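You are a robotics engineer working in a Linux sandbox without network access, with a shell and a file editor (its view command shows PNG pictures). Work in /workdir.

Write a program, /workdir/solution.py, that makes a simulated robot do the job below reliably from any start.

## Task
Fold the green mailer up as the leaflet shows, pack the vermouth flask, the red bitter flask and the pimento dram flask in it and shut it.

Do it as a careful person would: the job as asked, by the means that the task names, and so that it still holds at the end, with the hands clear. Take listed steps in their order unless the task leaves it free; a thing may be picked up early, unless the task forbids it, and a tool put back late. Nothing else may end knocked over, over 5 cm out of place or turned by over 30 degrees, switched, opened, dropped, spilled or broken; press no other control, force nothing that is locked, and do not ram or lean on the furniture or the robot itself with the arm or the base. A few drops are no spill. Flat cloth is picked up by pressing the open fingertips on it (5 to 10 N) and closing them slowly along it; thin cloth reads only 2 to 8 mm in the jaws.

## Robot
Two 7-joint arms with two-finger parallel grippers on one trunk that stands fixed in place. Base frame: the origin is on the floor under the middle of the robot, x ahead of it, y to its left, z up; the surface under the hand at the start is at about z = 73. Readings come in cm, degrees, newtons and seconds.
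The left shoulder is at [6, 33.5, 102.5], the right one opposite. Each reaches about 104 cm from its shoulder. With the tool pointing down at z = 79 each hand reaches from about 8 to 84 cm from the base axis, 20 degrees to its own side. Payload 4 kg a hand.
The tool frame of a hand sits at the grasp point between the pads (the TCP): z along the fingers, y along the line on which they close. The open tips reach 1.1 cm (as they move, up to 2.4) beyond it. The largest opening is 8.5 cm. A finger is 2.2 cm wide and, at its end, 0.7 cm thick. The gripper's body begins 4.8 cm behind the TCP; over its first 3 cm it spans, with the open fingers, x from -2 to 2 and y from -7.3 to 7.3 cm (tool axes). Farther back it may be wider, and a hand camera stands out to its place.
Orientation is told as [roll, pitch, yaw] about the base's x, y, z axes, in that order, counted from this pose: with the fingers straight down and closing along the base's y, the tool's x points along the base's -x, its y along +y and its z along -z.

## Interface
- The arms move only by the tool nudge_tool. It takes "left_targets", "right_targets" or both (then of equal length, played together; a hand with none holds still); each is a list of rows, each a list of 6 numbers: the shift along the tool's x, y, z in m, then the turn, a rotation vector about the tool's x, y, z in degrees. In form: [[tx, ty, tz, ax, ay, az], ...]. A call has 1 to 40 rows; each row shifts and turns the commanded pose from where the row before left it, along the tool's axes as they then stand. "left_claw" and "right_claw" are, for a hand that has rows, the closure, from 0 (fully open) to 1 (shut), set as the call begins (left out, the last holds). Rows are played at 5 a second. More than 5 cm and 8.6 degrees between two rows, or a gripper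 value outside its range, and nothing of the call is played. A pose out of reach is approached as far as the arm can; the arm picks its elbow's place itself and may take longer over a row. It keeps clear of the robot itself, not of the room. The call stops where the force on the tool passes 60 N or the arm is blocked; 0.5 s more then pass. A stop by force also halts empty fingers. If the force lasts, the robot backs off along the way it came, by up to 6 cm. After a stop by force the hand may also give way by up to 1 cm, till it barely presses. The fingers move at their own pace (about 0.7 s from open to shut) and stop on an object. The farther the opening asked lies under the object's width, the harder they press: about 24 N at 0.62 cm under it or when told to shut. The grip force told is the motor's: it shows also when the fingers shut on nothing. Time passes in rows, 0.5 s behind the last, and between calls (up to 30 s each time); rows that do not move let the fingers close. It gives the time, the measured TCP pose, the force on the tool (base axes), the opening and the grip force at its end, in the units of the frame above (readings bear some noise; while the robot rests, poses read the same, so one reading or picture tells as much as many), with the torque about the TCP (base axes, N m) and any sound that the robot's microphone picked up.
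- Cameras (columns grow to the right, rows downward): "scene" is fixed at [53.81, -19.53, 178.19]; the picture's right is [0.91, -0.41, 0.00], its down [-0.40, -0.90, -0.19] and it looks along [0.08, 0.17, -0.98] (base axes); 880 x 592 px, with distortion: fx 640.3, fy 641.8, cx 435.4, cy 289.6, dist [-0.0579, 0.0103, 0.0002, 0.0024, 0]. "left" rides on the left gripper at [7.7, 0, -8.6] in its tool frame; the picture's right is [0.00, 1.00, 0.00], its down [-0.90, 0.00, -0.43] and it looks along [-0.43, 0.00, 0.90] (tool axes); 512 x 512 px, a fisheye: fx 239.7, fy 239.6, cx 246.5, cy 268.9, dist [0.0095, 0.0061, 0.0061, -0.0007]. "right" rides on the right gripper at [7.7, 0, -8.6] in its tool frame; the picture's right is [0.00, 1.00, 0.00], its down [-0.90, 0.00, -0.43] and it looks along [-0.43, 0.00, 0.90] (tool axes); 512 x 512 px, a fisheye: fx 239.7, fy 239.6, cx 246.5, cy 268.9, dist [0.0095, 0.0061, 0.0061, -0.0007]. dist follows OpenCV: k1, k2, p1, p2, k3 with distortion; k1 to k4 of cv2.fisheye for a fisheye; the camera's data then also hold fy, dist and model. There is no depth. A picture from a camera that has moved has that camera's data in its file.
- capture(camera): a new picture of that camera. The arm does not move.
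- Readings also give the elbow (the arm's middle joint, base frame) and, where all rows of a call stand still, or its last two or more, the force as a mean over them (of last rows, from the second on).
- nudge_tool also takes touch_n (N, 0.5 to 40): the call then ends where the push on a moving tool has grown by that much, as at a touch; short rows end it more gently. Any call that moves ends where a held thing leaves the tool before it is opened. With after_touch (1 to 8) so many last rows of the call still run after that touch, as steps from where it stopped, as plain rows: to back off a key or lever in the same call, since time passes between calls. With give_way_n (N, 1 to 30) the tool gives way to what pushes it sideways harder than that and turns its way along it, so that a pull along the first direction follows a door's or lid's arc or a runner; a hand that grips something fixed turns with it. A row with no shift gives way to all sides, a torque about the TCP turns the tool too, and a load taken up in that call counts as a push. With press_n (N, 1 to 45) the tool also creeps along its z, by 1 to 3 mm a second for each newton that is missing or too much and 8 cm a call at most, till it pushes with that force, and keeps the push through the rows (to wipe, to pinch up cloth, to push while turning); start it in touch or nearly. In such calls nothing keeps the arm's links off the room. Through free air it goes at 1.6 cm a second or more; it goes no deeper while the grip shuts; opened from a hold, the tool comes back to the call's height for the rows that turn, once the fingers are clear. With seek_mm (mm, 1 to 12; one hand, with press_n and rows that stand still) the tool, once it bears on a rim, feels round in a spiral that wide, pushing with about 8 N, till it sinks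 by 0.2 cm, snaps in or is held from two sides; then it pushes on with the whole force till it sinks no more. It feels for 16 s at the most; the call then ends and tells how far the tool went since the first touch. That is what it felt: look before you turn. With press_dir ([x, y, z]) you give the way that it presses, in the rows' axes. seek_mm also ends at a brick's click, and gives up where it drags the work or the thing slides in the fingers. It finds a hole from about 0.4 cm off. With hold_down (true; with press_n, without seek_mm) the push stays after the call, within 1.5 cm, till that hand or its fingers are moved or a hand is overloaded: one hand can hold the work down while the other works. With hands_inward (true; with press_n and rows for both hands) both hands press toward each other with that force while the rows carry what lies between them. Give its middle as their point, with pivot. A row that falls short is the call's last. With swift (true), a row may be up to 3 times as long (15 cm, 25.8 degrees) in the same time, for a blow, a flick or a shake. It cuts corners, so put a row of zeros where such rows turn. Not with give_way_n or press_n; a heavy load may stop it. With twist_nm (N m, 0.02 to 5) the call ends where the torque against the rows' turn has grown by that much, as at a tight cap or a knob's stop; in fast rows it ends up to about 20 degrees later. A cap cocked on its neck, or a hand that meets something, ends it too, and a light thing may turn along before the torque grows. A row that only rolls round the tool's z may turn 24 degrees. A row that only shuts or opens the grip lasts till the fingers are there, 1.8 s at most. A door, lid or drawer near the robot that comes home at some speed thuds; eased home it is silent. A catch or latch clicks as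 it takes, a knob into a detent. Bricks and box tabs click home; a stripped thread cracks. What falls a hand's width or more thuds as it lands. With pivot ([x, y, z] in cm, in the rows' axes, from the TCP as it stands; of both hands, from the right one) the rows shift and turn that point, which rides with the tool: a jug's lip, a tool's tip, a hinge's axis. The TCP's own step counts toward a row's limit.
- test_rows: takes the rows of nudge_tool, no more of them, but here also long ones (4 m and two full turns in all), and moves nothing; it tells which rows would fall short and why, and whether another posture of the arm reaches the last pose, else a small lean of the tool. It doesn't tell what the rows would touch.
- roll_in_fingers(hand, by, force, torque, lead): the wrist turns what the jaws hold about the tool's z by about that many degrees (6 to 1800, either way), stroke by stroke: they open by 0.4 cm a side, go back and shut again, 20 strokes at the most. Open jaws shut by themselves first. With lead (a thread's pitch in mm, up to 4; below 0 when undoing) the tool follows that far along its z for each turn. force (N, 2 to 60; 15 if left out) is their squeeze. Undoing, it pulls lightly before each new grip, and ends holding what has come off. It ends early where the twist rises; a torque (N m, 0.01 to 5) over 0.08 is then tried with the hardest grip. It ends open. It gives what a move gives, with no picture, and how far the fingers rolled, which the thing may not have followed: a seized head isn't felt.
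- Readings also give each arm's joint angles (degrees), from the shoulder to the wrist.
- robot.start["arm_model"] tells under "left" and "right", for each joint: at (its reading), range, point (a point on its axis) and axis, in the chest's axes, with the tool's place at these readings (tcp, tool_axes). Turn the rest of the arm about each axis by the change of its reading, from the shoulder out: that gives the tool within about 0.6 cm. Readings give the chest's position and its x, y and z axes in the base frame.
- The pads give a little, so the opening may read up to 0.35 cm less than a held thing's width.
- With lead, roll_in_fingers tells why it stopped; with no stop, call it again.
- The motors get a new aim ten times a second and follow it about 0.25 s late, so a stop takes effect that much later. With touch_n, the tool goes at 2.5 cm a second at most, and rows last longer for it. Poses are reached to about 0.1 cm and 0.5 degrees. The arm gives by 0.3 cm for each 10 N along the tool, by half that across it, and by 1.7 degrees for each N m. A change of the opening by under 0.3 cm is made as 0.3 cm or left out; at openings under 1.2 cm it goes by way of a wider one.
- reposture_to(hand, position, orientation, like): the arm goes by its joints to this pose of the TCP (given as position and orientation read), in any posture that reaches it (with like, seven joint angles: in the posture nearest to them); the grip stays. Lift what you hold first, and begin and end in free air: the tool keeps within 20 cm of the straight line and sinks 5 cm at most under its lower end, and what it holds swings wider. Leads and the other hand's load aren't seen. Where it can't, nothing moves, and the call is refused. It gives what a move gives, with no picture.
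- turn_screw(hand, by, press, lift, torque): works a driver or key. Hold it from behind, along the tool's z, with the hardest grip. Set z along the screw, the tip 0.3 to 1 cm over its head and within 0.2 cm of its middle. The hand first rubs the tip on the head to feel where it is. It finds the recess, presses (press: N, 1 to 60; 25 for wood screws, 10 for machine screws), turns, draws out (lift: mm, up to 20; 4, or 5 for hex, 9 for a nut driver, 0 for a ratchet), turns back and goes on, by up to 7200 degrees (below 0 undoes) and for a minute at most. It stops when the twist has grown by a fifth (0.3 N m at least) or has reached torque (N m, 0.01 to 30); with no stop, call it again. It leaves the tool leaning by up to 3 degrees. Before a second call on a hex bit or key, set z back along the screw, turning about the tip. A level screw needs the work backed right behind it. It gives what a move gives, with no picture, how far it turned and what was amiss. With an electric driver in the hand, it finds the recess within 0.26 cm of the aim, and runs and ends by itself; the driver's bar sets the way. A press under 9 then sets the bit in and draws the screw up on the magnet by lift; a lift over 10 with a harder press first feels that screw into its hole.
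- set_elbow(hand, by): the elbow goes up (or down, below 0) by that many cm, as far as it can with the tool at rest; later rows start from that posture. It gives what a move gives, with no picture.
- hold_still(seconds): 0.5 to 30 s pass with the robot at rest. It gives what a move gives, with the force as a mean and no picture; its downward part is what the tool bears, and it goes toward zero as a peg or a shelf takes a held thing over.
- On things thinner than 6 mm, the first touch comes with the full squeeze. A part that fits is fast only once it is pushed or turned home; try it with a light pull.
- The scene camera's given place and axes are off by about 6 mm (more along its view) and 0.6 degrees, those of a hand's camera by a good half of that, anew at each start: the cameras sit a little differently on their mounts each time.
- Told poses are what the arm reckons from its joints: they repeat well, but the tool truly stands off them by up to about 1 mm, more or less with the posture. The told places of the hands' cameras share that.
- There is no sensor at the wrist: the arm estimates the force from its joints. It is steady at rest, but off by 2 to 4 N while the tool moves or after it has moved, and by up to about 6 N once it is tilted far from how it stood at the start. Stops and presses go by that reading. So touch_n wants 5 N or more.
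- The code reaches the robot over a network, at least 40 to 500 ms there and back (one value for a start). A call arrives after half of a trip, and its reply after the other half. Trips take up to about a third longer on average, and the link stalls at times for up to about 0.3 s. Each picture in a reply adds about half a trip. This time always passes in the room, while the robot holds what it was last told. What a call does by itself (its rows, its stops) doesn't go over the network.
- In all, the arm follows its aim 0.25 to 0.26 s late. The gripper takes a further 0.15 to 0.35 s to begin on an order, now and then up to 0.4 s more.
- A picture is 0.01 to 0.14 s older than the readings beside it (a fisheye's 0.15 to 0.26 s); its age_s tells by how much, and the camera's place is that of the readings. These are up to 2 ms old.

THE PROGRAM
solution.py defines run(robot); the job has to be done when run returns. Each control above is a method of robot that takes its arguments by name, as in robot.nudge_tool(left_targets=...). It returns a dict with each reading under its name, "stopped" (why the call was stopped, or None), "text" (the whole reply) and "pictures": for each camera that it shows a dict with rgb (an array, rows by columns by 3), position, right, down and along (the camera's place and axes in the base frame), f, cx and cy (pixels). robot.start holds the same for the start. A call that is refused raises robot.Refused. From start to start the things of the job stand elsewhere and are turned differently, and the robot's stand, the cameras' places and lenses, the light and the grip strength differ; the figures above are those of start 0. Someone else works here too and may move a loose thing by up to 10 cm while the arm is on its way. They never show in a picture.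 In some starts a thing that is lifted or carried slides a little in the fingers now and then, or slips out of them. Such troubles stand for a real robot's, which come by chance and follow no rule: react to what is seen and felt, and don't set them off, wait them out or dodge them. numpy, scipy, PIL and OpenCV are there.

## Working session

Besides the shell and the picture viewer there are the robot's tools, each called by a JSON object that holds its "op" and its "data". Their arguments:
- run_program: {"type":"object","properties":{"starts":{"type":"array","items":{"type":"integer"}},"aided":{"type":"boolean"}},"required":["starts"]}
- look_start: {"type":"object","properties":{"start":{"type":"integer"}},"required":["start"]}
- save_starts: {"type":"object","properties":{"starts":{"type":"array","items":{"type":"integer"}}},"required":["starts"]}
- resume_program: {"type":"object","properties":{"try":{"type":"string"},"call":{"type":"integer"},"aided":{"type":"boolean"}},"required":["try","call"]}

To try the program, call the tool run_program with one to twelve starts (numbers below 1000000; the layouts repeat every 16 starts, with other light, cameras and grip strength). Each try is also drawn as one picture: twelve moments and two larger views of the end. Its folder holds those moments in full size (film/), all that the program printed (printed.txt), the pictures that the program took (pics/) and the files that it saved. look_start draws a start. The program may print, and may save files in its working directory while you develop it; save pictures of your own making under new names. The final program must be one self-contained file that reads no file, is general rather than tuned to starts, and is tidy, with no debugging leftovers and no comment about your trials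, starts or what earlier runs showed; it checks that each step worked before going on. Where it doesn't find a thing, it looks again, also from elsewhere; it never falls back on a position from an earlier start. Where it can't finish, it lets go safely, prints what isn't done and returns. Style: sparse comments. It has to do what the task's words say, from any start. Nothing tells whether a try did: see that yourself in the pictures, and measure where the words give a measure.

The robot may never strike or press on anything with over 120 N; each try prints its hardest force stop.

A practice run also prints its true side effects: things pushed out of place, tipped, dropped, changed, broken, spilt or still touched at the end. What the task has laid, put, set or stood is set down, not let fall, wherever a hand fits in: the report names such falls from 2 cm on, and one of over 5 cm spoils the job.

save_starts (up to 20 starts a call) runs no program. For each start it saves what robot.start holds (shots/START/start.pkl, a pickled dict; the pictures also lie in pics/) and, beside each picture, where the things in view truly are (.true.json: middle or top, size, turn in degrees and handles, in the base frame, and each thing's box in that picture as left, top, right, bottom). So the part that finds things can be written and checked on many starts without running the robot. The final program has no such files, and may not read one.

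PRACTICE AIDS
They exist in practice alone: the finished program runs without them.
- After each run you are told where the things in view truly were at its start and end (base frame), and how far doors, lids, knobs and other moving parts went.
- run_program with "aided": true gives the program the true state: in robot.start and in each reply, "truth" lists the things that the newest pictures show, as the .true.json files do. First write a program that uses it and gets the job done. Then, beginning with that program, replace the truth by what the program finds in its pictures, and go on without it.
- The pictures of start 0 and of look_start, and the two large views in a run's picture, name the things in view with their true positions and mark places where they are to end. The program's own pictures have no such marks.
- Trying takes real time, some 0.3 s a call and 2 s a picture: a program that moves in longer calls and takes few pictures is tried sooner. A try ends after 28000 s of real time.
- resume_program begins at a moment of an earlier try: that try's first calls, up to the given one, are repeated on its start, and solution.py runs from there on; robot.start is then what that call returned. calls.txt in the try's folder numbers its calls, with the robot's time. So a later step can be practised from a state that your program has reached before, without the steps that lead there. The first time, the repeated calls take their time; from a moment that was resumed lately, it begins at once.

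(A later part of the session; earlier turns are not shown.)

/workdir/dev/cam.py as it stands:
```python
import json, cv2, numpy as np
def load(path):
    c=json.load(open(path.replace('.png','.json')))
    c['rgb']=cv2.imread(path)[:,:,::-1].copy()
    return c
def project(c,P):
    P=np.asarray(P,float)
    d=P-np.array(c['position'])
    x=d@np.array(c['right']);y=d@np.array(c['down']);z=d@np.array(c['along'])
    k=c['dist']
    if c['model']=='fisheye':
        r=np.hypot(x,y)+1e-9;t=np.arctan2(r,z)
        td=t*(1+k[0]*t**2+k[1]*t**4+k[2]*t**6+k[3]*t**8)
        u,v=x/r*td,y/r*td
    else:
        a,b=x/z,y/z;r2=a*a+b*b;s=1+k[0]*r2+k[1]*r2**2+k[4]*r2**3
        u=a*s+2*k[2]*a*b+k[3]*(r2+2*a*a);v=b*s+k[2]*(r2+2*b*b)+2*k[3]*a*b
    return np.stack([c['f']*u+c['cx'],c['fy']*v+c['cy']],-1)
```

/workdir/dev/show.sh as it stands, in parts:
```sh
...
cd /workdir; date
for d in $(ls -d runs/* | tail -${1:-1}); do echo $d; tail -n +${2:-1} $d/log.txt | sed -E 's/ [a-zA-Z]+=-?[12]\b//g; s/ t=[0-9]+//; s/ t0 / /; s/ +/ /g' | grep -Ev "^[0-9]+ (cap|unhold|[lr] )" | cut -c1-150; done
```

```bash
cd /workdir && for r in 024 025 026 027 028 029 030; do for d in runs/${r}*; do echo "== $d"; cat $d/log.txt | sed -E 's/ [a-zA-Z]+=-?[12]\b//g; s/ +/ /g; s/ (lfe|rfe|lbe|rbe)=[0-9]+//g; s/box [^t]*t0//' | grep -Ev "^[0-9]+ (unhold|cap|[lr] )|resync" | cut -c1-130 ; done; done
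```

```text
== runs/024_start1
2 narrow t=241 r 9.32,0.04,7.11 f-1,3,1 w3.7 |  ro=88 rt=54 ri=43 LEFT
3 narrow+ t=242 r 9.36,-0.01,7.22 f-1,2,0 w3.7 | ro=88 rt=53 ri=41 
4 narrow t=243 r 10.03,-0.04,7.65 f-0,1,1 w2.5 | ro=87 rt=54 ri=40 
5 ease t=245 l -8.66,0.11,5.35 f-1,1,8 w4.4 | ro=87 rt=54 ri=40 
6 ease t=246 l -8.65,-0.11,6.14 f-2,2,4 w4.2 | ro=87 rt=54 ri=40 
7 top t=247 r 9.91,-0.03,7.31 f-1,1,3 w2.4 | ro=86 rt=72 ri=37 LEFT
8 top+ t=248 r 9.88,-0.04,7.17 f-1,1,5 w2.4 | ro=86 rt=74 ri=38 
9 top t=249 r 9.55,-0.02,6.77 f-1,-0,8 w2.5 | ro=90 rt=74 ri=56 
10 wait t=255 l -8.53,-0.00,6.34 f-2,2,3 w4.2 r 9.56,-0.01,6.61 f-1,1,5 w2.4 | ro=90 rt=78 ri=56 
11 down t=256 r 8.72,0.11,5.94 f1,1,6 w2.5 | ro=89 rt=81 ri=64 
12 down t=257 r 8.68,0.04,4.87 f-1,1,6 w2.5 | ro=90 rt=84 ri=70 
13 down t=258 r 8.70,0.04,3.72 f-1,-0,3 w2.4 | ro=89 rt=90 ri=71 
14 down t=259 r 8.93,-0.07,3.46 f-4,1,3 w2.5 |  F=85 ro=89 rt=90 ri=73 
15 close t=262 r 9.16,0.02,3.27 f-0,-1,0 w1.6 |  ro=90 rt=76 ri=104 LEFT
16 close+ t=264 r 9.17,0.02,3.35 f-0,-1,0 w1.6 | ro=90 rt=76 ri=103 
17 pinch t=265 r 9.38,-0.01,3.44 f-4,-0,-0 w0.9 |  ro=90 rt=77 ri=103 
18 pinch t=267 r 9.43,0.01,3.35 f-2,-3,12 w0.9 |  ro=90 rt=78 ri=103 
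20 open t=268 r 9.45,-0.05,3.43 f-1,-1,0 w2.5 | ro=90 rt=78 ri=101 
22 up t=270 r 9.55,-0.01,13.43 f-0,0,-0 w2.5 | ro=90 rt=78 ri=101 
23 t=271 r 20.07,-6.04,18.43 f-2,1,0 w2.5 | F=85 B=84 rt=78 
== runs/025_start1
2 t=277 r 9.44,0.02,8.89 f-0,2,0 w0.0 |  F=84 B=84 ro=90 rt=78 ri=101 
3 home t=279 r 9.38,0.10,8.17 f8,-6,36 w0.0 | F=84 B=84 ro=91 rt=88 ri=91 heard: click, click
4 wait t=285 l -16.50,-3.11,14.38 f0,2,1 w3.9 r 9.35,0.11,8.13 f8,-6,35 w0.0 | F=86 B=86 ro=91 rt=94 ri=86 
5 up t=287 r 9.53,-0.03,10.43 f-0,1,-2 w0.0 | F=87 B=87 ro=90 rt=94 ri=86 
6 t=291 r 4.37,-2.05,14.90 f-1,1,1 w0.0 | F=87 ro=90 rt=94 ri=86 
7 t=293 r 3.37,-1.13,3.20 f-0,2,0 w0.0 | F=87 B=87 ro=90 rt=94 ri=86 
8 hold t=294 r 3.38,-1.09,2.83 f9,-4,35 w0.0 | F=87 B=87 ro=90 rt=94 ri=86 
9 t=296 l -21.99,-1.98,14.41 f2,-0,0 w3.9 |  F=88 B=87 ro=90 rt=94 ri=86 
10 t=297 l -23.42,0.02,3.92 f-1,2,2 w5.7 | F=88 B=88 ro=90 rt=94 ri=86 
11 at t=298 l -23.03,0.05,1.97 f-2,3,3 w5.7 | F=88 B=88 ro=90 rt=94 ri=86 
12 ratchet t=303 l -15.93,-0.12,11.17 f-3,2,-1 w5.6 | F=88 B=88 lo=58 ro=90 lt=9 rt=94 li=8 ri=86 
13 rel t=305 l -24.29,-0.07,4.05 f1,3,-2 w5.7 | F=88 B=88 lo=25 ro=90 rt=94 ri=86 
14 t=309 l -24.91,-0.04,3.18 f-2,-1,2 w0.0 | F=88 B=88 lo=25 ro=90 rt=94 ri=86 
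15 up t=312 l -14.10,-0.02,11.22 f-5,3,-2 w0.0 | F=88 B=88 lo=75 ro=90 lt=6 rt=94 li=6 ri=86 
16 open t=313 l -13.44,-0.05,9.53 f-5,1,-3 w5.2 | F=88 B=88 lo=86 ro=90 lt=6 rt=94 li=5 ri=86 
17 roll90 t=315 l -8.61,0.01,6.91 f-4,2,2 w5.2 | F=88 lo=90 ro=90 lt=72 rt=94 li=13 ri=86 
18 narrow t=317 l -9.34,-0.02,7.27 f-1,2,-0 w3.8 | F=88 lo=90 ro=90 lt=76 rt=94 li=8 ri=86 
19 narrow t=318 l -9.96,-0.00,7.71 f-1,1,1 w2.4 | F=88 lo=90 ro=90 lt=74 rt=94 li=7 ri=86 
20 top t=319 l -9.84,-0.02,7.27 f-2,1,4 w2.4 | F=88 lo=90 ro=90 lt=90 rt=94 li=8 ri=86 
21 top t=320 l -9.57,-0.02,6.88 f-3,4,8 w2.4 |  F=88 lo=90 ro=90 lt=99 rt=94 li=16 ri=86 
22 wait t=326 l -9.56,-0.01,6.78 f-2,4,10 w2.4 r 3.32,-1.09,2.83 f8,-4,35 w0.0 | F=88 lo=90 ro=90 lt=100 rt=94 li=18 ri=86 
23 down t=327 l -8.81,-0.02,6.17 f-5,0,10 w2.5 | F=88 lo=90 ro=90 lt=100 rt=94 li=39 ri=86 
24 down t=328 l -8.84,-0.02,5.11 f-2,2,10 w2.5 | F=88 lo=90 ro=90 lt=100 rt=94 li=52 ri=86 
25 down t=329 l -8.81,0.01,4.18 f-5,2,8 w2.5 | F=88 lo=90 ro=90 lt=99 rt=94 li=58 ri=86 
26 down t=330 l -8.84,0.03,4.04 f1,2,13 w2.5 | F=88 lo=90 ro=90 lt=99 rt=94 li=58 ri=86 
27 close t=331 l -8.98,0.01,4.03 f-1,-0,15 w2.4 | F=88 lo=89 ro=90 lt=97 rt=94 li=63 ri=86 
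28 pinch t=333 l -9.15,0.01,4.05 f1,3,15 w2.0 | F=88 lo=89 ro=90 lt=86 rt=94 li=80 ri=86 
29 pinch t=334 l -9.15,0.01,4.04 f-2,0,34 w1.9 | F=88 lo=89 ro=90 lt=84 rt=94 li=82 ri=86 
31 open t=336 l -9.31,-0.09,3.44 f2,1,0 w2.6 | F=88 B=88 lo=89 ro=90 lt=83 rt=94 li=83 ri=86 
33 up t=338 l -9.36,-0.02,13.42 f-3,3,0 w2.6 | F=88 B=88 ro=90 lt=58 rt=94 li=45 ri=86 
34 t=340 l -9.33,-0.07,8.78 f-1,4,3 w0.0 | F=88 lo=52 ro=90 lt=64 rt=94 li=49 ri=86 
35 home t=342 l -9.21,-0.08,8.14 f-3,-4,35 w0.0 | F=88 lo=52 ro=90 lt=58 rt=94 li=62 ri=86 
36 wait t=348 l -9.10,-0.06,8.11 f-1,-3,34 w0.0 r 3.28,-1.06,2.85 f7,-3,34 w0.0 | F=88 lo=54 ro=90 lt=58 rt=94 li=62 ri=86 
37 up t=349 l -9.47,0.00,11.05 f-0,1,1 w0.0 | F=88 B=88 ro=90 lt=58 rt=94 li=45 ri=86 
38 t=351 l -20.02,-6.07,18.36 f2,4,1 w0.0 | F=88 B=88 ro=90 rt=94 ri=86 
41 t=357 r 22.03,-9.93,18.40 f0,0,1 w0.0 | lo=52 ro=90 lt=58 rt=94 li=45 ri=86 
== runs/026_start1
2 narrow t=317 l -9.62,-0.08,7.34 f1,0,1 w3.2 |  F=88 lo=88 ro=90 lt=80 rt=94 li=9 ri=86 
3 top t=318 l -9.26,-0.05,6.82 f-2,-1,1 w3.1 | F=88 B=88 lo=90 ro=90 lt=98 rt=94 li=8 ri=86 LEFT
4 top+ t=320 l -8.58,0.06,6.49 f-4,-0,4 w3.1 |  F=88 B=88 lo=90 ro=90 lt=99 rt=94 li=19 ri=86 
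5 down t=321 l -8.38,0.09,5.05 f-4,2,6 w3.2 | F=88 B=88 lo=90 ro=90 lt=99 rt=94 li=42 ri=86 
6 down t=322 l -8.40,0.12,3.27 f-0,3,5 w3.2 | F=88 B=88 lo=90 ro=90 lt=99 rt=94 li=55 ri=86 
7 shift t=322 l -8.79,-0.03,3.36 f5,3,-0 w3.2 | F=88 B=88 lo=90 ro=90 lt=99 rt=94 li=59 ri=86 
8 pinch t=324 l -9.71,0.03,4.02 f-2,4,-2 w0.9 |  F=87 B=87 lo=90 ro=90 lt=71 rt=94 li=109 ri=86 
9 pinch t=325 l -9.71,0.03,4.02 f-1,3,-4 w0.9 | F=87 B=87 lo=90 ro=90 lt=71 rt=94 li=109 ri=86 
10 slide t=326 l -9.69,0.03,4.02 f-3,1,16 w0.9 | F=87 B=87 lo=90 ro=90 lt=71 rt=94 li=109 ri=86 
11 slide t=327 l -9.68,0.03,4.01 f-4,-3,33 w0.9 | F=87 B=87 lo=90 ro=90 lt=72 rt=94 li=108 ri=86 
12 slide t=328 l -9.71,0.03,3.87 f-5,-6,47 w0.9 | F=88 B=88 lo=90 ro=90 lt=82 rt=94 li=98 ri=86 heard: click, click
13 open t=330 l -9.44,0.00,3.50 f-0,4,-1 w2.5 | F=89 B=89 lo=90 ro=90 lt=83 rt=94 li=96 ri=86 
14 up t=331 l -9.39,-0.01,13.49 f-0,4,0 w2.5 | F=89 B=89 lo=90 ro=90 lt=83 rt=94 li=96 ri=86 
15 t=332 l -9.38,-0.07,8.78 f0,4,1 w0.0 | F=89 lo=90 ro=90 lt=83 rt=94 li=96 ri=86 
16 home t=334 l -9.32,0.02,8.06 f-2,-5,36 w0.0 | F=89 lo=90 ro=90 lt=94 rt=94 li=86 ri=86 
17 wait t=341 l -9.32,0.03,8.06 f-2,-5,36 w0.0 r 3.28,-0.97,2.84 f5,-2,33 w0.0 | F=89 lo=90 ro=90 lt=94 rt=94 li=86 ri=86 
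18 up t=342 l -9.49,-0.04,10.99 f-1,4,-3 w0.0 | F=89 B=89 lo=90 ro=90 lt=93 rt=94 li=86 ri=86 
19 t=344 l -20.05,-5.96,18.37 f1,5,-1 w0.0 | F=89 B=89 ro=90 lt=93 rt=94 li=86 ri=86 
22 t=350 r 21.99,-10.03,18.35 f-1,1,0 w0.0 | lo=90 ro=90 lt=93 rt=94 li=86 ri=86 
== runs/027_start1
2 t=354 r 10.53,-2.58,8.55 f0,1,3 w0.0 |  F=89 B=89 ro=90 lt=93 rt=94 ri=86 
3 hold t=355 r 10.47,-2.57,7.67 f4,-2,22 w0.0 | F=89 B=89 ro=90 lt=93 rt=94 ri=86 
4 t=360 l -14.18,8.63,11.20 f-4,3,-1 w0.0 | F=89 lo=90 ro=90 lt=93 rt=94 li=86 ri=86 
5 wing t=362 l -12.04,3.23,11.15 f-7,4,-1 w0.0 |  L=4 lo=90 ro=90 lt=93 rt=94 li=86 ri=86 lw=76 
6 wing t=364 l -7.99,4.36,11.21 f-5,-2,-2 w0.0 |  B=89 L=-4 lo=90 ro=90 lt=93 rt=94 li=86 ri=86 lw=167 
7 wait t=370 l -8.02,4.36,11.21 f-5,-2,-1 w0.0 r 10.39,-2.56,7.65 f3,-1,22 w0.0 |  B=89 L=-4 lo=90 ro=90 lt=93 rt=94 li=86 ri=86 l
8 rel t=373 l -19.73,-0.11,11.83 f-2,3,-1 w0.0 | F=89 lo=90 ro=90 lt=93 rt=94 li=86 ri=86 lw=98 
11 t=378 l -10.52,-2.59,8.53 f-3,2,1 w0.0 | F=89 B=89 lo=90 lt=93 rt=94 li=86 lw=98 
12 hold t=379 l -10.49,-2.52,7.62 f-2,-1,19 w0.0 | F=89 B=89 lo=90 lt=94 rt=94 li=86 lw=98 
13 t=384 r 7.82,6.16,20.68 f-2,3,-1 w5.1 |  F=89 B=89 lo=90 lt=94 rt=94 li=86 lw=98 
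14 pinch t=387 r 7.61,6.13,20.80 f1,3,-2 w0.3 |  F=89 B=89 lo=90 lt=94 rt=94 li=86 lw=98 
15 tuck t=389 r 7.62,3.40,19.80 f0,2,4 w0.3 |  F=89 B=89 T=44 lo=90 lt=94 rt=94 li=86 lw=98 
16 tuck t=390 r 7.65,2.33,17.18 f2,2,2 w0.3 |  F=89 B=89 T=89 lo=90 lt=94 rt=94 li=86 lw=98 
17 tuck t=392 r 7.61,2.84,15.21 f1,2,2 w0.3 | F=89 T=121 lo=90 lt=94 rt=94 li=86 ri=86 lw=98 
18 wait t=399 l -10.51,-2.32,7.61 f-2,-1,22 w0.0 r 7.63,2.85,15.18 f1,3,3 w0.3 |  F=89 T=121 lo=90 lt=94 rt=94 li=86 ri=86 lw=98 
19 rel t=401 r 7.61,2.42,18.11 f-2,3,2 w0.3 | F=89 B=90 T=75 lo=90 lt=94 rt=94 li=86 lw=98 
20 open t=403 r 7.58,2.45,18.06 f-1,3,0 w2.1 | F=89 B=90 T=71 lo=90 lt=94 rt=94 li=86 lw=98 
21 out t=404 r 20.23,2.38,18.06 f-3,3,0 w2.1 | F=89 B=90 T=71 lo=90 lt=94 rt=94 li=86 lw=98 
23 t=407 r 14.16,8.81,11.13 f0,2,0 w0.0 | F=89 lo=90 ro=90 lt=94 rt=94 li=86 ri=86 lw=98 
24 wing t=410 r 12.08,3.26,11.08 f3,5,-0 w0.0 | box -0.0,0.1,0.3 -90 t1 lo=90 ro=90 lt=94 rt=94 li=86 ri=86 lw=98 rw=72 
25 wing t=411 r 8.11,4.38,11.08 f1,0,0 w0.0 |  L=-4 lo=90 ro=90 lt=94 rt=94 li=86 ri=86 lw=98 rw=160 
26 wait t=418 l -10.51,-2.30,7.63 f-1,-2,23 w0.0 r 8.10,4.41,11.08 f-0,0,-0 w0.0 | L=-4 lo=90 ro=90 lt=94 rt=94 li=86 ri=86 lw=98 
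27 rel t=420 r 19.80,-0.13,11.80 f-2,2,0 w0.0 |  F=90 lo=90 ro=90 lt=94 rt=94 li=86 ri=86 lw=98 rw=94 
29 t=425 r 1.97,3.61,14.98 f-0,-0,1 w8.5 | F=90 T=71 lo=90 lt=94 rt=94 li=86 lw=98 rw=94 
30 lid t=427 r 2.02,-2.38,14.21 f-1,3,3 w8.5 |  F=90 L=27 T=71 lo=90 lt=94 rt=94 li=86 lw=98 rw=94 
31 lid t=429 r 1.99,-5.29,9.60 f-1,3,2 w8.5 | F=90 L=54 T=71 lo=90 lt=94 rt=94 li=86 lw=98 rw=94 
33 close t=430 r 1.98,-5.00,10.45 f-1,1,2 w7.1 | F=90 L=54 T=71 lo=90 lt=94 rt=94 li=86 lw=98 rw=94 
34 close t=432 r 2.02,-4.12,11.41 f1,3,6 w6.2 | F=90 L=49 T=76 lo=90 lt=94 rt=94 li=86 lw=98 rw=94 
35 close t=433 r 2.01,-3.47,12.05 f-1,5,8 w5.8 | F=90 L=44 T=84 lo=90 lt=94 rt=94 li=86 lw=98 rw=94 
36 close t=434 r 2.01,-3.26,12.28 f-2,5,6 w5.7 | F=90 L=42 T=86 lo=90 lt=94 rt=94 li=86 lw=98 rw=94 
38 in t=436 r 1.98,-4.41,10.32 f2,2,11 w5.7 | F=90 L=53 T=86 lo=90 ro=90 lt=94 rt=94 li=86 ri=86 lw=98 rw=94 
39 open t=437 r 2.00,-4.71,9.84 f2,3,12 w5.8 | F=90 L=56 T=83 lo=90 ro=90 lt=94 rt=94 li=86 ri=86 lw=98 rw=94 
40 down t=439 r 1.93,-5.34,10.77 f7,-12,19 w5.3 |  F=90 L=80 T=-17 lo=90 ro=90 lt=95 rt=94 li=85 ri=86 lw=129 rw=94 
41 down t=441 r 1.94,-5.24,10.65 f14,-14,42 w5.6 | F=90 L=81 T=-18 lo=90 ro=90 lt=95 rt=94 li=85 ri=86 lw=133 rw=94 
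42 down t=442 r 1.93,-5.27,10.51 f18,-17,49 w5.5 | F=90 L=81 T=-19 lo=90 ro=90 lt=95 rt=94 li=85 ri=86 lw=144 rw=94 
44 wait t=449 l -10.84,-2.12,7.55 f-7,0,23 w0.0 r 1.90,-5.28,10.20 f16,-15,44 w5.7 | F=90 L=83 T=-20 lo=89 lt=95 rt=94 li=85 ri=86
45 up t=450 r 1.93,-5.30,10.43 f9,-10,21 w5.3 | F=90 L=83 T=-23 lo=90 lt=95 rt=94 li=85 ri=86 lw=141 rw=94 
46 up t=451 r 2.00,-4.64,14.07 f-2,0,1 w4.8 |  F=90 B=90 L=60 T=-3 lo=90 lt=94 rt=94 li=85 lw=99 rw=94 LEFT
47 up+ t=452 r 2.07,-4.55,14.33 f-1,-1,0 w5.0 | F=90 B=90 L=58 lo=90 lt=94 rt=94 li=85 lw=98 rw=94 
50 t=457 r 22.02,-9.97,18.42 f-2,-0,1 w5.0 |  L=51 lo=90 ro=90 lt=94 rt=94 li=85 ri=86 lw=98 rw=94 
== runs/028_start1
2 t=425 r 1.99,4.32,22.36 f-0,-0,-0 w3.8 |  F=90 B=89 T=71 lo=90 lt=94 rt=94 li=86 ri=86 lw=98 rw=94 
3 ridge t=426 r 1.96,4.34,16.41 f-2,-1,4 w3.8 | F=90 B=90 L=4 T=135 lo=90 lt=94 rt=94 li=86 ri=86 lw=98 rw=94 
4 ridge t=427 r 2.04,4.95,15.74 f0,-2,5 w3.8 | F=90 B=90 T=144 lo=90 lt=94 rt=94 li=86 ri=86 lw=98 rw=94 
5 close t=429 r 2.03,5.00,15.75 f1,-2,5 w2.6 | F=90 B=90 T=148 lo=90 lt=94 rt=94 li=86 ri=86 lw=98 rw=94 
6 ridge t=430 r 2.06,5.51,15.49 f1,-2,4 w2.6 | F=90 B=89 T=153 lo=90 lt=94 rt=94 li=86 ri=86 lw=98 rw=94 
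7 close t=432 r 1.99,5.60,15.55 f-1,-1,0 w1.2 |  F=90 B=89 T=167 lo=90 lt=94 rt=94 li=86 ri=86 lw=98 rw=94 
8 pinch t=434 r 2.04,5.86,15.49 f-1,-2,1 w0.9 |  F=90 B=89 T=172 lo=90 lt=94 rt=94 li=86 ri=86 lw=98 rw=94 
9 wait t=440 l -10.41,-2.44,7.62 f-1,-2,23 w0.0 r 2.04,5.86,15.49 f-1,-2,1 w0.9 | F=90 B=89 T=172 lo=90 lt=94 rt=94 li=86 ri=86 lw
10 open t=442 r 2.00,2.10,15.70 f0,0,0 w8.5 | F=90 B=91 T=104 lo=90 lt=94 rt=94 li=86 ri=86 lw=98 rw=94 
11 lid t=444 r 2.02,-2.52,14.69 f-0,4,2 w8.5 | F=90 B=91 L=26 T=103 lo=90 lt=94 rt=94 li=86 ri=86 lw=98 rw=94 
12 lid t=446 r 1.96,-5.94,9.74 f-1,1,2 w8.5 | F=90 L=56 T=103 lo=90 ro=90 lt=94 rt=94 li=86 ri=86 lw=98 rw=94 
14 close t=447 r 1.97,-5.06,10.98 f1,-2,2 w6.0 | F=90 L=56 T=103 lo=90 ro=90 lt=94 rt=94 li=86 ri=86 lw=98 rw=94 
15 close t=448 r 1.99,-4.48,11.49 f-0,-1,2 w4.5 | F=90 L=56 T=103 lo=90 ro=90 lt=94 rt=94 li=86 ri=86 lw=98 rw=94 
16 close t=450 r 1.98,-4.16,11.73 f1,-1,2 w3.7 | F=90 L=56 T=103 lo=90 ro=90 lt=94 rt=94 li=86 ri=86 lw=98 rw=94 
17 close t=451 r 1.98,-3.91,11.94 f-1,1,1 w3.2 | F=90 L=56 T=113 lo=90 ro=90 lt=94 rt=94 li=86 ri=86 lw=98 rw=94 
19 in t=453 r 1.96,-5.00,9.56 f-0,1,4 w3.2 | F=90 L=69 T=114 lo=90 lt=94 rt=94 li=86 ri=86 lw=108 rw=94 
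20 open t=454 r 1.98,-5.68,8.73 f0,2,2 w5.1 | F=90 L=69 T=103 lo=90 lt=94 rt=94 li=86 ri=86 lw=108 rw=94 
21 down t=456 r 1.91,-4.47,10.31 f3,3,13 w5.2 | F=90 L=72 T=103 lo=90 lt=95 rt=94 li=85 ri=86 lw=114 rw=94 
22 down t=458 r 1.89,-4.36,8.91 f0,8,9 w5.4 |  F=90 L=74 T=103 lo=90 lt=95 rt=94 li=85 ri=86 lw=117 rw=94 
23 down t=458 r 1.84,-4.50,8.15 f0,6,7 w5.5 |  F=90 L=74 T=103 lo=90 lt=95 rt=94 li=85 ri=86 lw=116 rw=94 
25 wait t=465 l -10.43,-2.55,7.57 f-3,-3,22 w0.0 r 1.84,-4.52,8.16 f0,6,7 w5.5 | F=90 L=74 T=103 lo=90 ro=90 lt=95 rt=94 li=85 ri=
26 up t=466 r 1.87,-5.08,9.52 f-0,-1,2 w5.3 | F=90 L=73 T=103 lo=90 ro=90 lt=95 rt=94 li=85 ri=86 lw=106 rw=94 
27 up t=468 r 1.97,-5.01,14.37 f-1,1,-0 w5.0 | F=90 B=91 L=51 T=103 lo=90 lt=95 rt=94 li=85 ri=86 lw=98 rw=94 
30 t=474 r 21.99,-9.96,18.37 f-1,-0,1 w5.0 |  F=90 L=45 T=103 lo=90 ro=90 lt=94 rt=94 li=85 ri=86 lw=98 rw=94 
== runs/029_start1
2 lid t=445 r 2.00,-5.15,11.61 f-1,3,1 w8.5 |  F=90 L=46 T=103 lo=90 ro=90 lt=94 rt=94 li=86 ri=86 lw=98 rw=94 
5 lid t=448 r 1.88,-6.06,9.74 f-2,0,4 w8.5 |  F=90 B=91 L=55 T=103 ro=90 lt=93 rt=94 li=86 ri=86 lw=98 rw=94 
7 close t=450 r 1.95,-4.54,11.54 f0,-1,1 w4.6 |  F=90 B=91 L=54 T=103 ro=90 lt=93 rt=94 li=86 ri=86 lw=98 rw=94 
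8 close t=451 r 1.96,-4.04,11.91 f-1,-0,0 w3.2 |  F=90 B=91 L=54 T=121 ro=90 lt=93 rt=94 li=86 ri=86 lw=98 rw=94 
10 in t=453 r 1.98,-5.17,9.41 f-0,1,2 w3.2 |  F=90 B=91 L=69 T=119 ro=90 lt=93 rt=94 ri=86 lw=98 rw=94 
11 open t=454 r 1.92,-5.74,8.80 f0,2,3 w5.1 |  F=89 B=91 L=68 T=104 ro=90 lt=93 rt=94 ri=86 lw=98 rw=94 
12 down t=456 r 1.90,-5.09,9.58 f-0,-2,4 w5.0 |  F=89 B=91 L=78 T=103 ro=90 lt=93 rt=94 ri=86 lw=98 rw=94 
13 down t=457 r 1.95,-5.07,8.33 f0,-1,4 w5.0 |  F=89 B=91 L=89 T=103 ro=90 lt=93 rt=94 ri=86 lw=98 rw=94 
14 down t=458 r 1.91,-4.97,7.90 f0,-2,8 w5.0 | F=89 B=91 L=92 T=103 ro=90 lt=93 rt=94 ri=86 lw=98 rw=94 
16 wait t=465 l -20.52,-4.54,13.46 f-2,3,-1 w0.0 r 1.91,-4.97,7.89 f0,-1,8 w5.0 | F=89 B=91 L=92 T=103 ro=90 lt=93 rt=94 li=86 ri=
17 up t=466 r 1.96,-5.18,9.27 f-0,1,1 w5.0 |  F=89 B=91 L=82 T=103 ro=90 lt=93 rt=94 li=86 ri=86 lw=98 rw=94 
18 up t=468 r 1.95,-5.16,14.25 f-0,1,-2 w5.0 |  F=89 B=91 L=56 T=103 lo=90 ro=90 lt=93 rt=94 ri=86 lw=98 rw=94 
19 wait t=478 l -20.53,-4.53,13.46 f-2,2,-1 w0.0 r 1.95,-5.16,14.21 f-0,1,-1 w5.0 | F=89 B=91 L=56 T=103 lo=90 ro=90 lt=93 rt=94 r
20 t=481 r 22.00,-10.13,18.32 f-2,-0,-0 w5.0 | F=89 L=56 T=103 lo=90 ro=90 lt=93 rt=94 li=86 ri=86 lw=98 rw=94 
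== runs/030_start1
2 press t=461 r 1.81,-3.92,7.23 f5,1,24 w5.2 |  F=90 B=91 L=92 T=103 lo=90 ro=90 lt=93 rt=94 li=86 ri=86 lw=98 rw=94 
4 press t=463 r 1.40,-4.32,5.58 f2,-1,2 w5.4 |  F=90 B=91 L=92 T=103 lo=90 ro=90 lt=93 rt=94 li=86 ri=86 lw=98 rw=94 LEFT
7 wait t=495 l -20.55,-3.82,13.46 f-2,1,-1 w0.0 r 1.39,-4.33,5.62 f-1,-1,2 w5.3 | F=90 B=91 L=92 T=103 ro=90 rt=94 li=86 ri=86 lw=
8 up t=496 r 1.46,-4.39,6.97 f-1,1,1 w5.2 |  F=90 B=91 L=92 T=103 ro=90 lt=93 rt=94 ri=86 lw=98 rw=94 
9 up t=497 r 1.45,-4.32,7.96 f-1,-0,-0 w5.0 |  F=90 B=91 L=91 T=103 ro=90 lt=93 rt=94 ri=86 lw=98 rw=94 
10 up t=498 r 1.50,-4.28,9.47 f-0,-0,1 w5.0 | F=90 B=91 L=91 T=103 ro=90 lt=93 rt=94 ri=86 lw=98 rw=94 
11 up t=498 r 1.52,-4.25,13.42 f-1,-2,1 w5.0 | F=90 L=91 T=103 lo=90 ro=90 lt=93 rt=94 ri=86 lw=98 rw=94 
```

```bash
cd /workdir && python3 -c "
import pickle,numpy as np,cv2
np.set_printoptions(precision=2,suppress=True)
for k in range(16):
    s=pickle.load(open(f'shots/{k}/start.pkl','rb'));c=s['pictures']['scene']
    print(k,np.array(c['position']),np.array(c['along']),round(c['f']),c['rgb'].shape,s['left_position'],s['right_position'],s['left_orientation'],s['right_orientation'])
ims=[]
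for k,n in ((1,'left'),(4,'right'),(8,'right'),(13,'left'),(10,'left'),(15,'right')):
    ims.append(cv2.imread(f'shots/{k}/pics/000_{n}.png'))
cv2.imwrite('pics/a.jpg',np.vstack([np.hstack(ims[:3]),np.hstack(ims[3:])]),[1,92])
"
```

```text
0 [ 53.81 -19.53 178.19] [ 0.08  0.17 -0.98] 640 (592, 880, 3) [49.91, 21.54, 105.53] [51.49, -17.17, 100.74] [-0.1, -0.2, -0.1] [0.0, 0.0, 0.2]
1 [ 13.38 -12.72 169.83] [ 0.31  0.2  -0.93] 534 (592, 880, 3) [46.25, 28.59, 105.96] [51.83, -16.34, 96.97] [0.0, -0.1, 0.1] [0.0, -0.1, 0.1]
2 [ 19.22  -6.14 177.54] [ 0.34 -0.01 -0.94] 614 (592, 880, 3) [52.31, 14.57, 102.4] [52.6, -23.96, 99.73] [0.0, 0.0, 0.0] [0.0, 0.0, 0.0]
3 [ -5.04 -40.16 184.9 ] [ 0.37  0.45 -0.81] 758 (592, 880, 3) [57.32, 37.04, 96.62] [52.15, -15.33, 99.76] [0.0, 0.0, 0.1] [0.0, -0.1, 0.1]
4 [ 25.01  -0.92 176.03] [ 0.16  0.18 -0.97] 534 (592, 880, 3) [55.39, 42.71, 102.27] [45.69, -5.05, 99.81] [0.0, -0.1, 0.0] [0.0, 0.0, 0.0]
5 [  4.25 -22.32 206.33] [ 0.27  0.15 -0.95] 721 (592, 880, 3) [45.11, 8.91, 106.6] [52.27, -34.54, 96.86] [0.0, 0.0, 0.0] [0.0, 0.0, 0.2]
6 [ 26.36  -7.7  174.51] [ 0.19  0.21 -0.96] 546 (592, 880, 3) [50.01, 21.2, 98.63] [50.25, -20.74, 105.2] [0.0, 0.0, 0.1] [0.0, -0.1, 0.0]
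7 [ 26.08  -4.86 174.25] [ 0.13  0.13 -0.98] 526 (592, 880, 3) [45.99, 28.98, 104.9] [53.16, -11.15, 101.27] [0.1, -0.1, 0.1] [0.0, 0.0, 0.1]
8 [ 34.06  -5.21 173.08] [ 0.13 -0.   -0.99] 514 (592, 880, 3) [51.97, 16.06, 99.58] [51.81, -28.8, 100.42] [0.0, 0.0, 0.1] [0.0, -0.1, 0.0]
9 [ 29.06   2.37 176.55] [ 0.09  0.07 -0.99] 491 (592, 880, 3) [46.89, 36.65, 105.75] [52.1, -15.46, 103.77] [0.0, 0.0, 0.0] [0.0, -0.1, 0.1]
10 [ 24.42 -15.02 175.84] [ 0.22  0.31 -0.92] 597 (592, 880, 3) [43.16, 15.86, 106.2] [48.97, -23.61, 106.32] [0.0, 0.0, 0.0] [0.0, -0.1, -0.1]
11 [  8.41   2.43 169.89] [ 0.36  0.04 -0.93] 561 (592, 880, 3) [47.96, 25.52, 102.89] [43.52, -14.78, 106.9] [0.0, 0.0, 0.1] [0.0, 0.0, 0.0]
12 [ 20.4    4.32 172.08] [ 0.27 -0.05 -0.96] 641 (592, 880, 3) [49.86, 21.6, 97.97] [54.85, -30.41, 98.06] [0.0, 0.0, 0.0] [0.0, 0.0, 0.0]
13 [ 20.23 -22.99 170.64] [ 0.23  0.23 -0.95] 508 (592, 880, 3) [52.09, 15.36, 100.14] [48.13, -25.34, 101.1] [-0.2, 0.0, 0.0] [0.0, 0.0, -0.1]
14 [  0.34   7.57 207.83] [ 0.33  0.01 -0.95] 758 (592, 880, 3) [45.69, 29.61, 106.98] [52.35, -14.47, 98.98] [0.0, -0.2, 0.0] [-0.1, 0.0, 0.1]
15 [ 11.52   2.83 171.41] [ 0.3  -0.06 -0.95] 596 (592, 880, 3) [44.41, 11.79, 104.81] [53.15, -33.26, 100.1] [0.0, 0.1, 0.0] [0.0, 0.0, 0.0]
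```

View /workdir/pics/a.jpg

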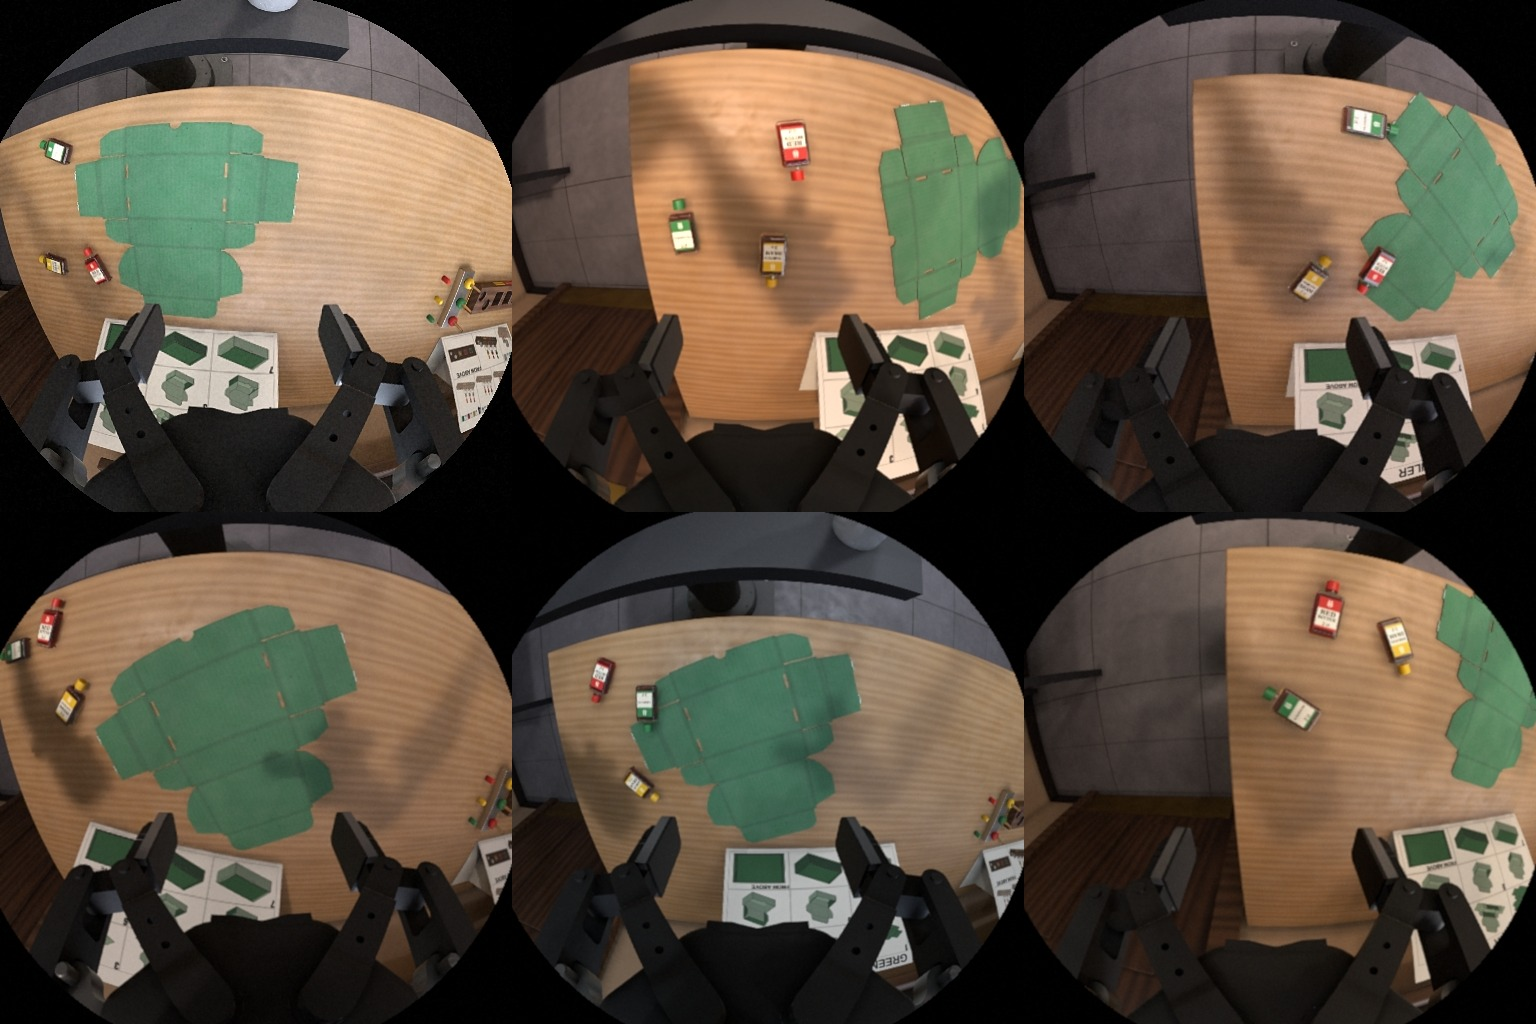

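```bash
cd /workdir
cat > dev/colors.py <<'E'
import sys,json,glob,cv2,numpy as np,pickle
sys.path.insert(0,'/workdir/dev')
from cam import *
np.set_printoptions(precision=2,suppress=True,linewidth=200)
def truth(k):
    T={}
    for f in glob.glob(f'/workdir/shots/{k}/pics/*.true.json'):
        j=json.load(open(f))
        for t in (j if isinstance(j,list) else j.get('things',[])): T[t['name']]=t
    return T
if __name__=='__main__':
  for k in range(16):
    st=pickle.load(open(f'shots/{k}/start.pkl','rb'));T=truth(k);m=T['green mailer'];a=np.radians(m['yaw'])
    B=np.array([[np.cos(a),-np.sin(a),0],[np.sin(a),np.cos(a),0],[0,0,1]]);o=''
    for n in ('scene','left'):
        c=st['pictures'][n];im=cv2.blur(c['rgb'],(3,3)).astype(float)+4
        for P in (np.mgrid[-8:8:9j,-9:9:9j,0:0:1j].reshape(3,-1).T,np.array([(s*x,y,0) for s in(-1,1) for x in (16,18,20) for y in (13,15,17,19)])):
            uv=project(c,P@B.T+m['centre']).astype(int);uv=np.clip(uv,0,np.array(im.shape[1::-1])-1)
            p=np.median(im[uv[:,1],uv[:,0]],0);o+=' G%3d a%5.2f b%5.2f |'%(p[1],np.log(p[0]/p[1]),np.log(p[2]/p[1]))
    print('%2d'%k,o)
E
python3 dev/colors.py; python3 - <<'E'
import cv2,numpy as np,glob
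a=cv2.imread('/workdir/shots/4/pics/000_right.png');b=cv2.imread('/workdir/shots/1/pics/000_left.png')
f=sorted(glob.glob('/workdir/runs/021*/pics/*right.png'));print(f,sorted(glob.glob('/workdir/runs/029*/pics/*.png')))
c=cv2.imread(f[0]);d=cv2.imread(sorted(glob.glob('/workdir/runs/029*/pics/*right.png'))[0])
r=lambda i:cv2.resize(i,(640,512),interpolation=cv2.INTER_CUBIC)
cv2.imwrite('/workdir/pics/a.jpg',np.vstack([np.hstack([r(a[100:300,120:370]),r(b[110:270,130:330])]),np.hstack([r(c[50:460]),r(d[50:460])])]),[1,92])
E
```

```text
 0  G103 a-0.37 b-0.30 | G104 a 0.27 b-0.29 | G107 a-0.30 b-0.36 | G106 a 0.34 b-0.32 |
 1  G115 a-0.41 b-0.26 | G127 a 0.19 b-0.22 | G161 a-0.42 b-0.23 | G182 a 0.16 b-0.18 |
 2  G102 a-0.39 b-0.26 | G106 a 0.25 b-0.26 | G120 a-0.43 b-0.24 | G124 a 0.20 b-0.26 |
 3  G101 a-0.35 b-0.27 | G100 a 0.31 b-0.30 | G114 a-0.33 b-0.29 | G105 a 0.36 b-0.37 |
 4  G 96 a-0.21 b-0.41 | G102 a 0.38 b-0.35 | G117 a-0.32 b-0.36 | G125 a 0.29 b-0.33 |
 5  G108 a-0.36 b-0.28 | G148 a 0.15 b-0.13 | G136 a-0.38 b-0.26 | G129 a 0.25 b-0.23 |
 6  G104 a-0.38 b-0.34 | G116 a 0.23 b-0.30 | G128 a-0.36 b-0.31 | G134 a 0.27 b-0.32 |
 7  G 82 a-0.40 b-0.30 | G 75 a 0.24 b-0.27 | G125 a-0.37 b-0.31 | G113 a 0.28 b-0.31 |
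 8  G134 a-0.35 b-0.26 | G134 a 0.28 b-0.25 | G155 a-0.40 b-0.24 | G151 a 0.24 b-0.25 |
 9  G108 a-0.39 b-0.30 | G116 a 0.25 b-0.30 | G139 a-0.37 b-0.31 | G144 a 0.26 b-0.32 |
10  G 95 a-0.41 b-0.25 | G 92 a 0.25 b-0.24 | G117 a-0.47 b-0.22 | G108 a 0.20 b-0.21 |
11  G111 a-0.37 b-0.32 | G109 a 0.29 b-0.35 | G117 a-0.34 b-0.33 | G112 a 0.31 b-0.37 |
12  G 84 a-0.32 b-0.34 | G 93 a 0.31 b-0.31 | G116 a-0.30 b-0.35 | G125 a 0.33 b-0.36 |
13  G 91 a-0.34 b-0.31 | G 80 a 0.28 b-0.29 | G112 a-0.36 b-0.28 | G 88 a 0.24 b-0.24 |
14  G 99 a-0.39 b-0.28 | G 97 a 0.29 b-0.33 | G129 a-0.37 b-0.27 | G134 a 0.29 b-0.33 |
15  G126 a-0.47 b-0.25 | G118 a 0.18 b-0.24 | G144 a-0.36 b-0.32 | G138 a 0.25 b-0.29 |
['/workdir/runs/021_start1/pics/000_right.png', '/workdir/runs/021_start1/pics/123_right.png', '/workdir/runs/021_start1/pics/131_right.png', '/workdir/runs/021_start1/pics/133_right.png'] ['/workdir/runs/029_start1/pics/246_scene.png', '/workdir/runs/029_start1/pics/251_scene.png', '/workdir/runs/029_start1/pics/254_right.png', '/workdir/runs/029_start1/pics/260_right.png', '/workdir/runs/029_start1/pics/267_scene.png']
```

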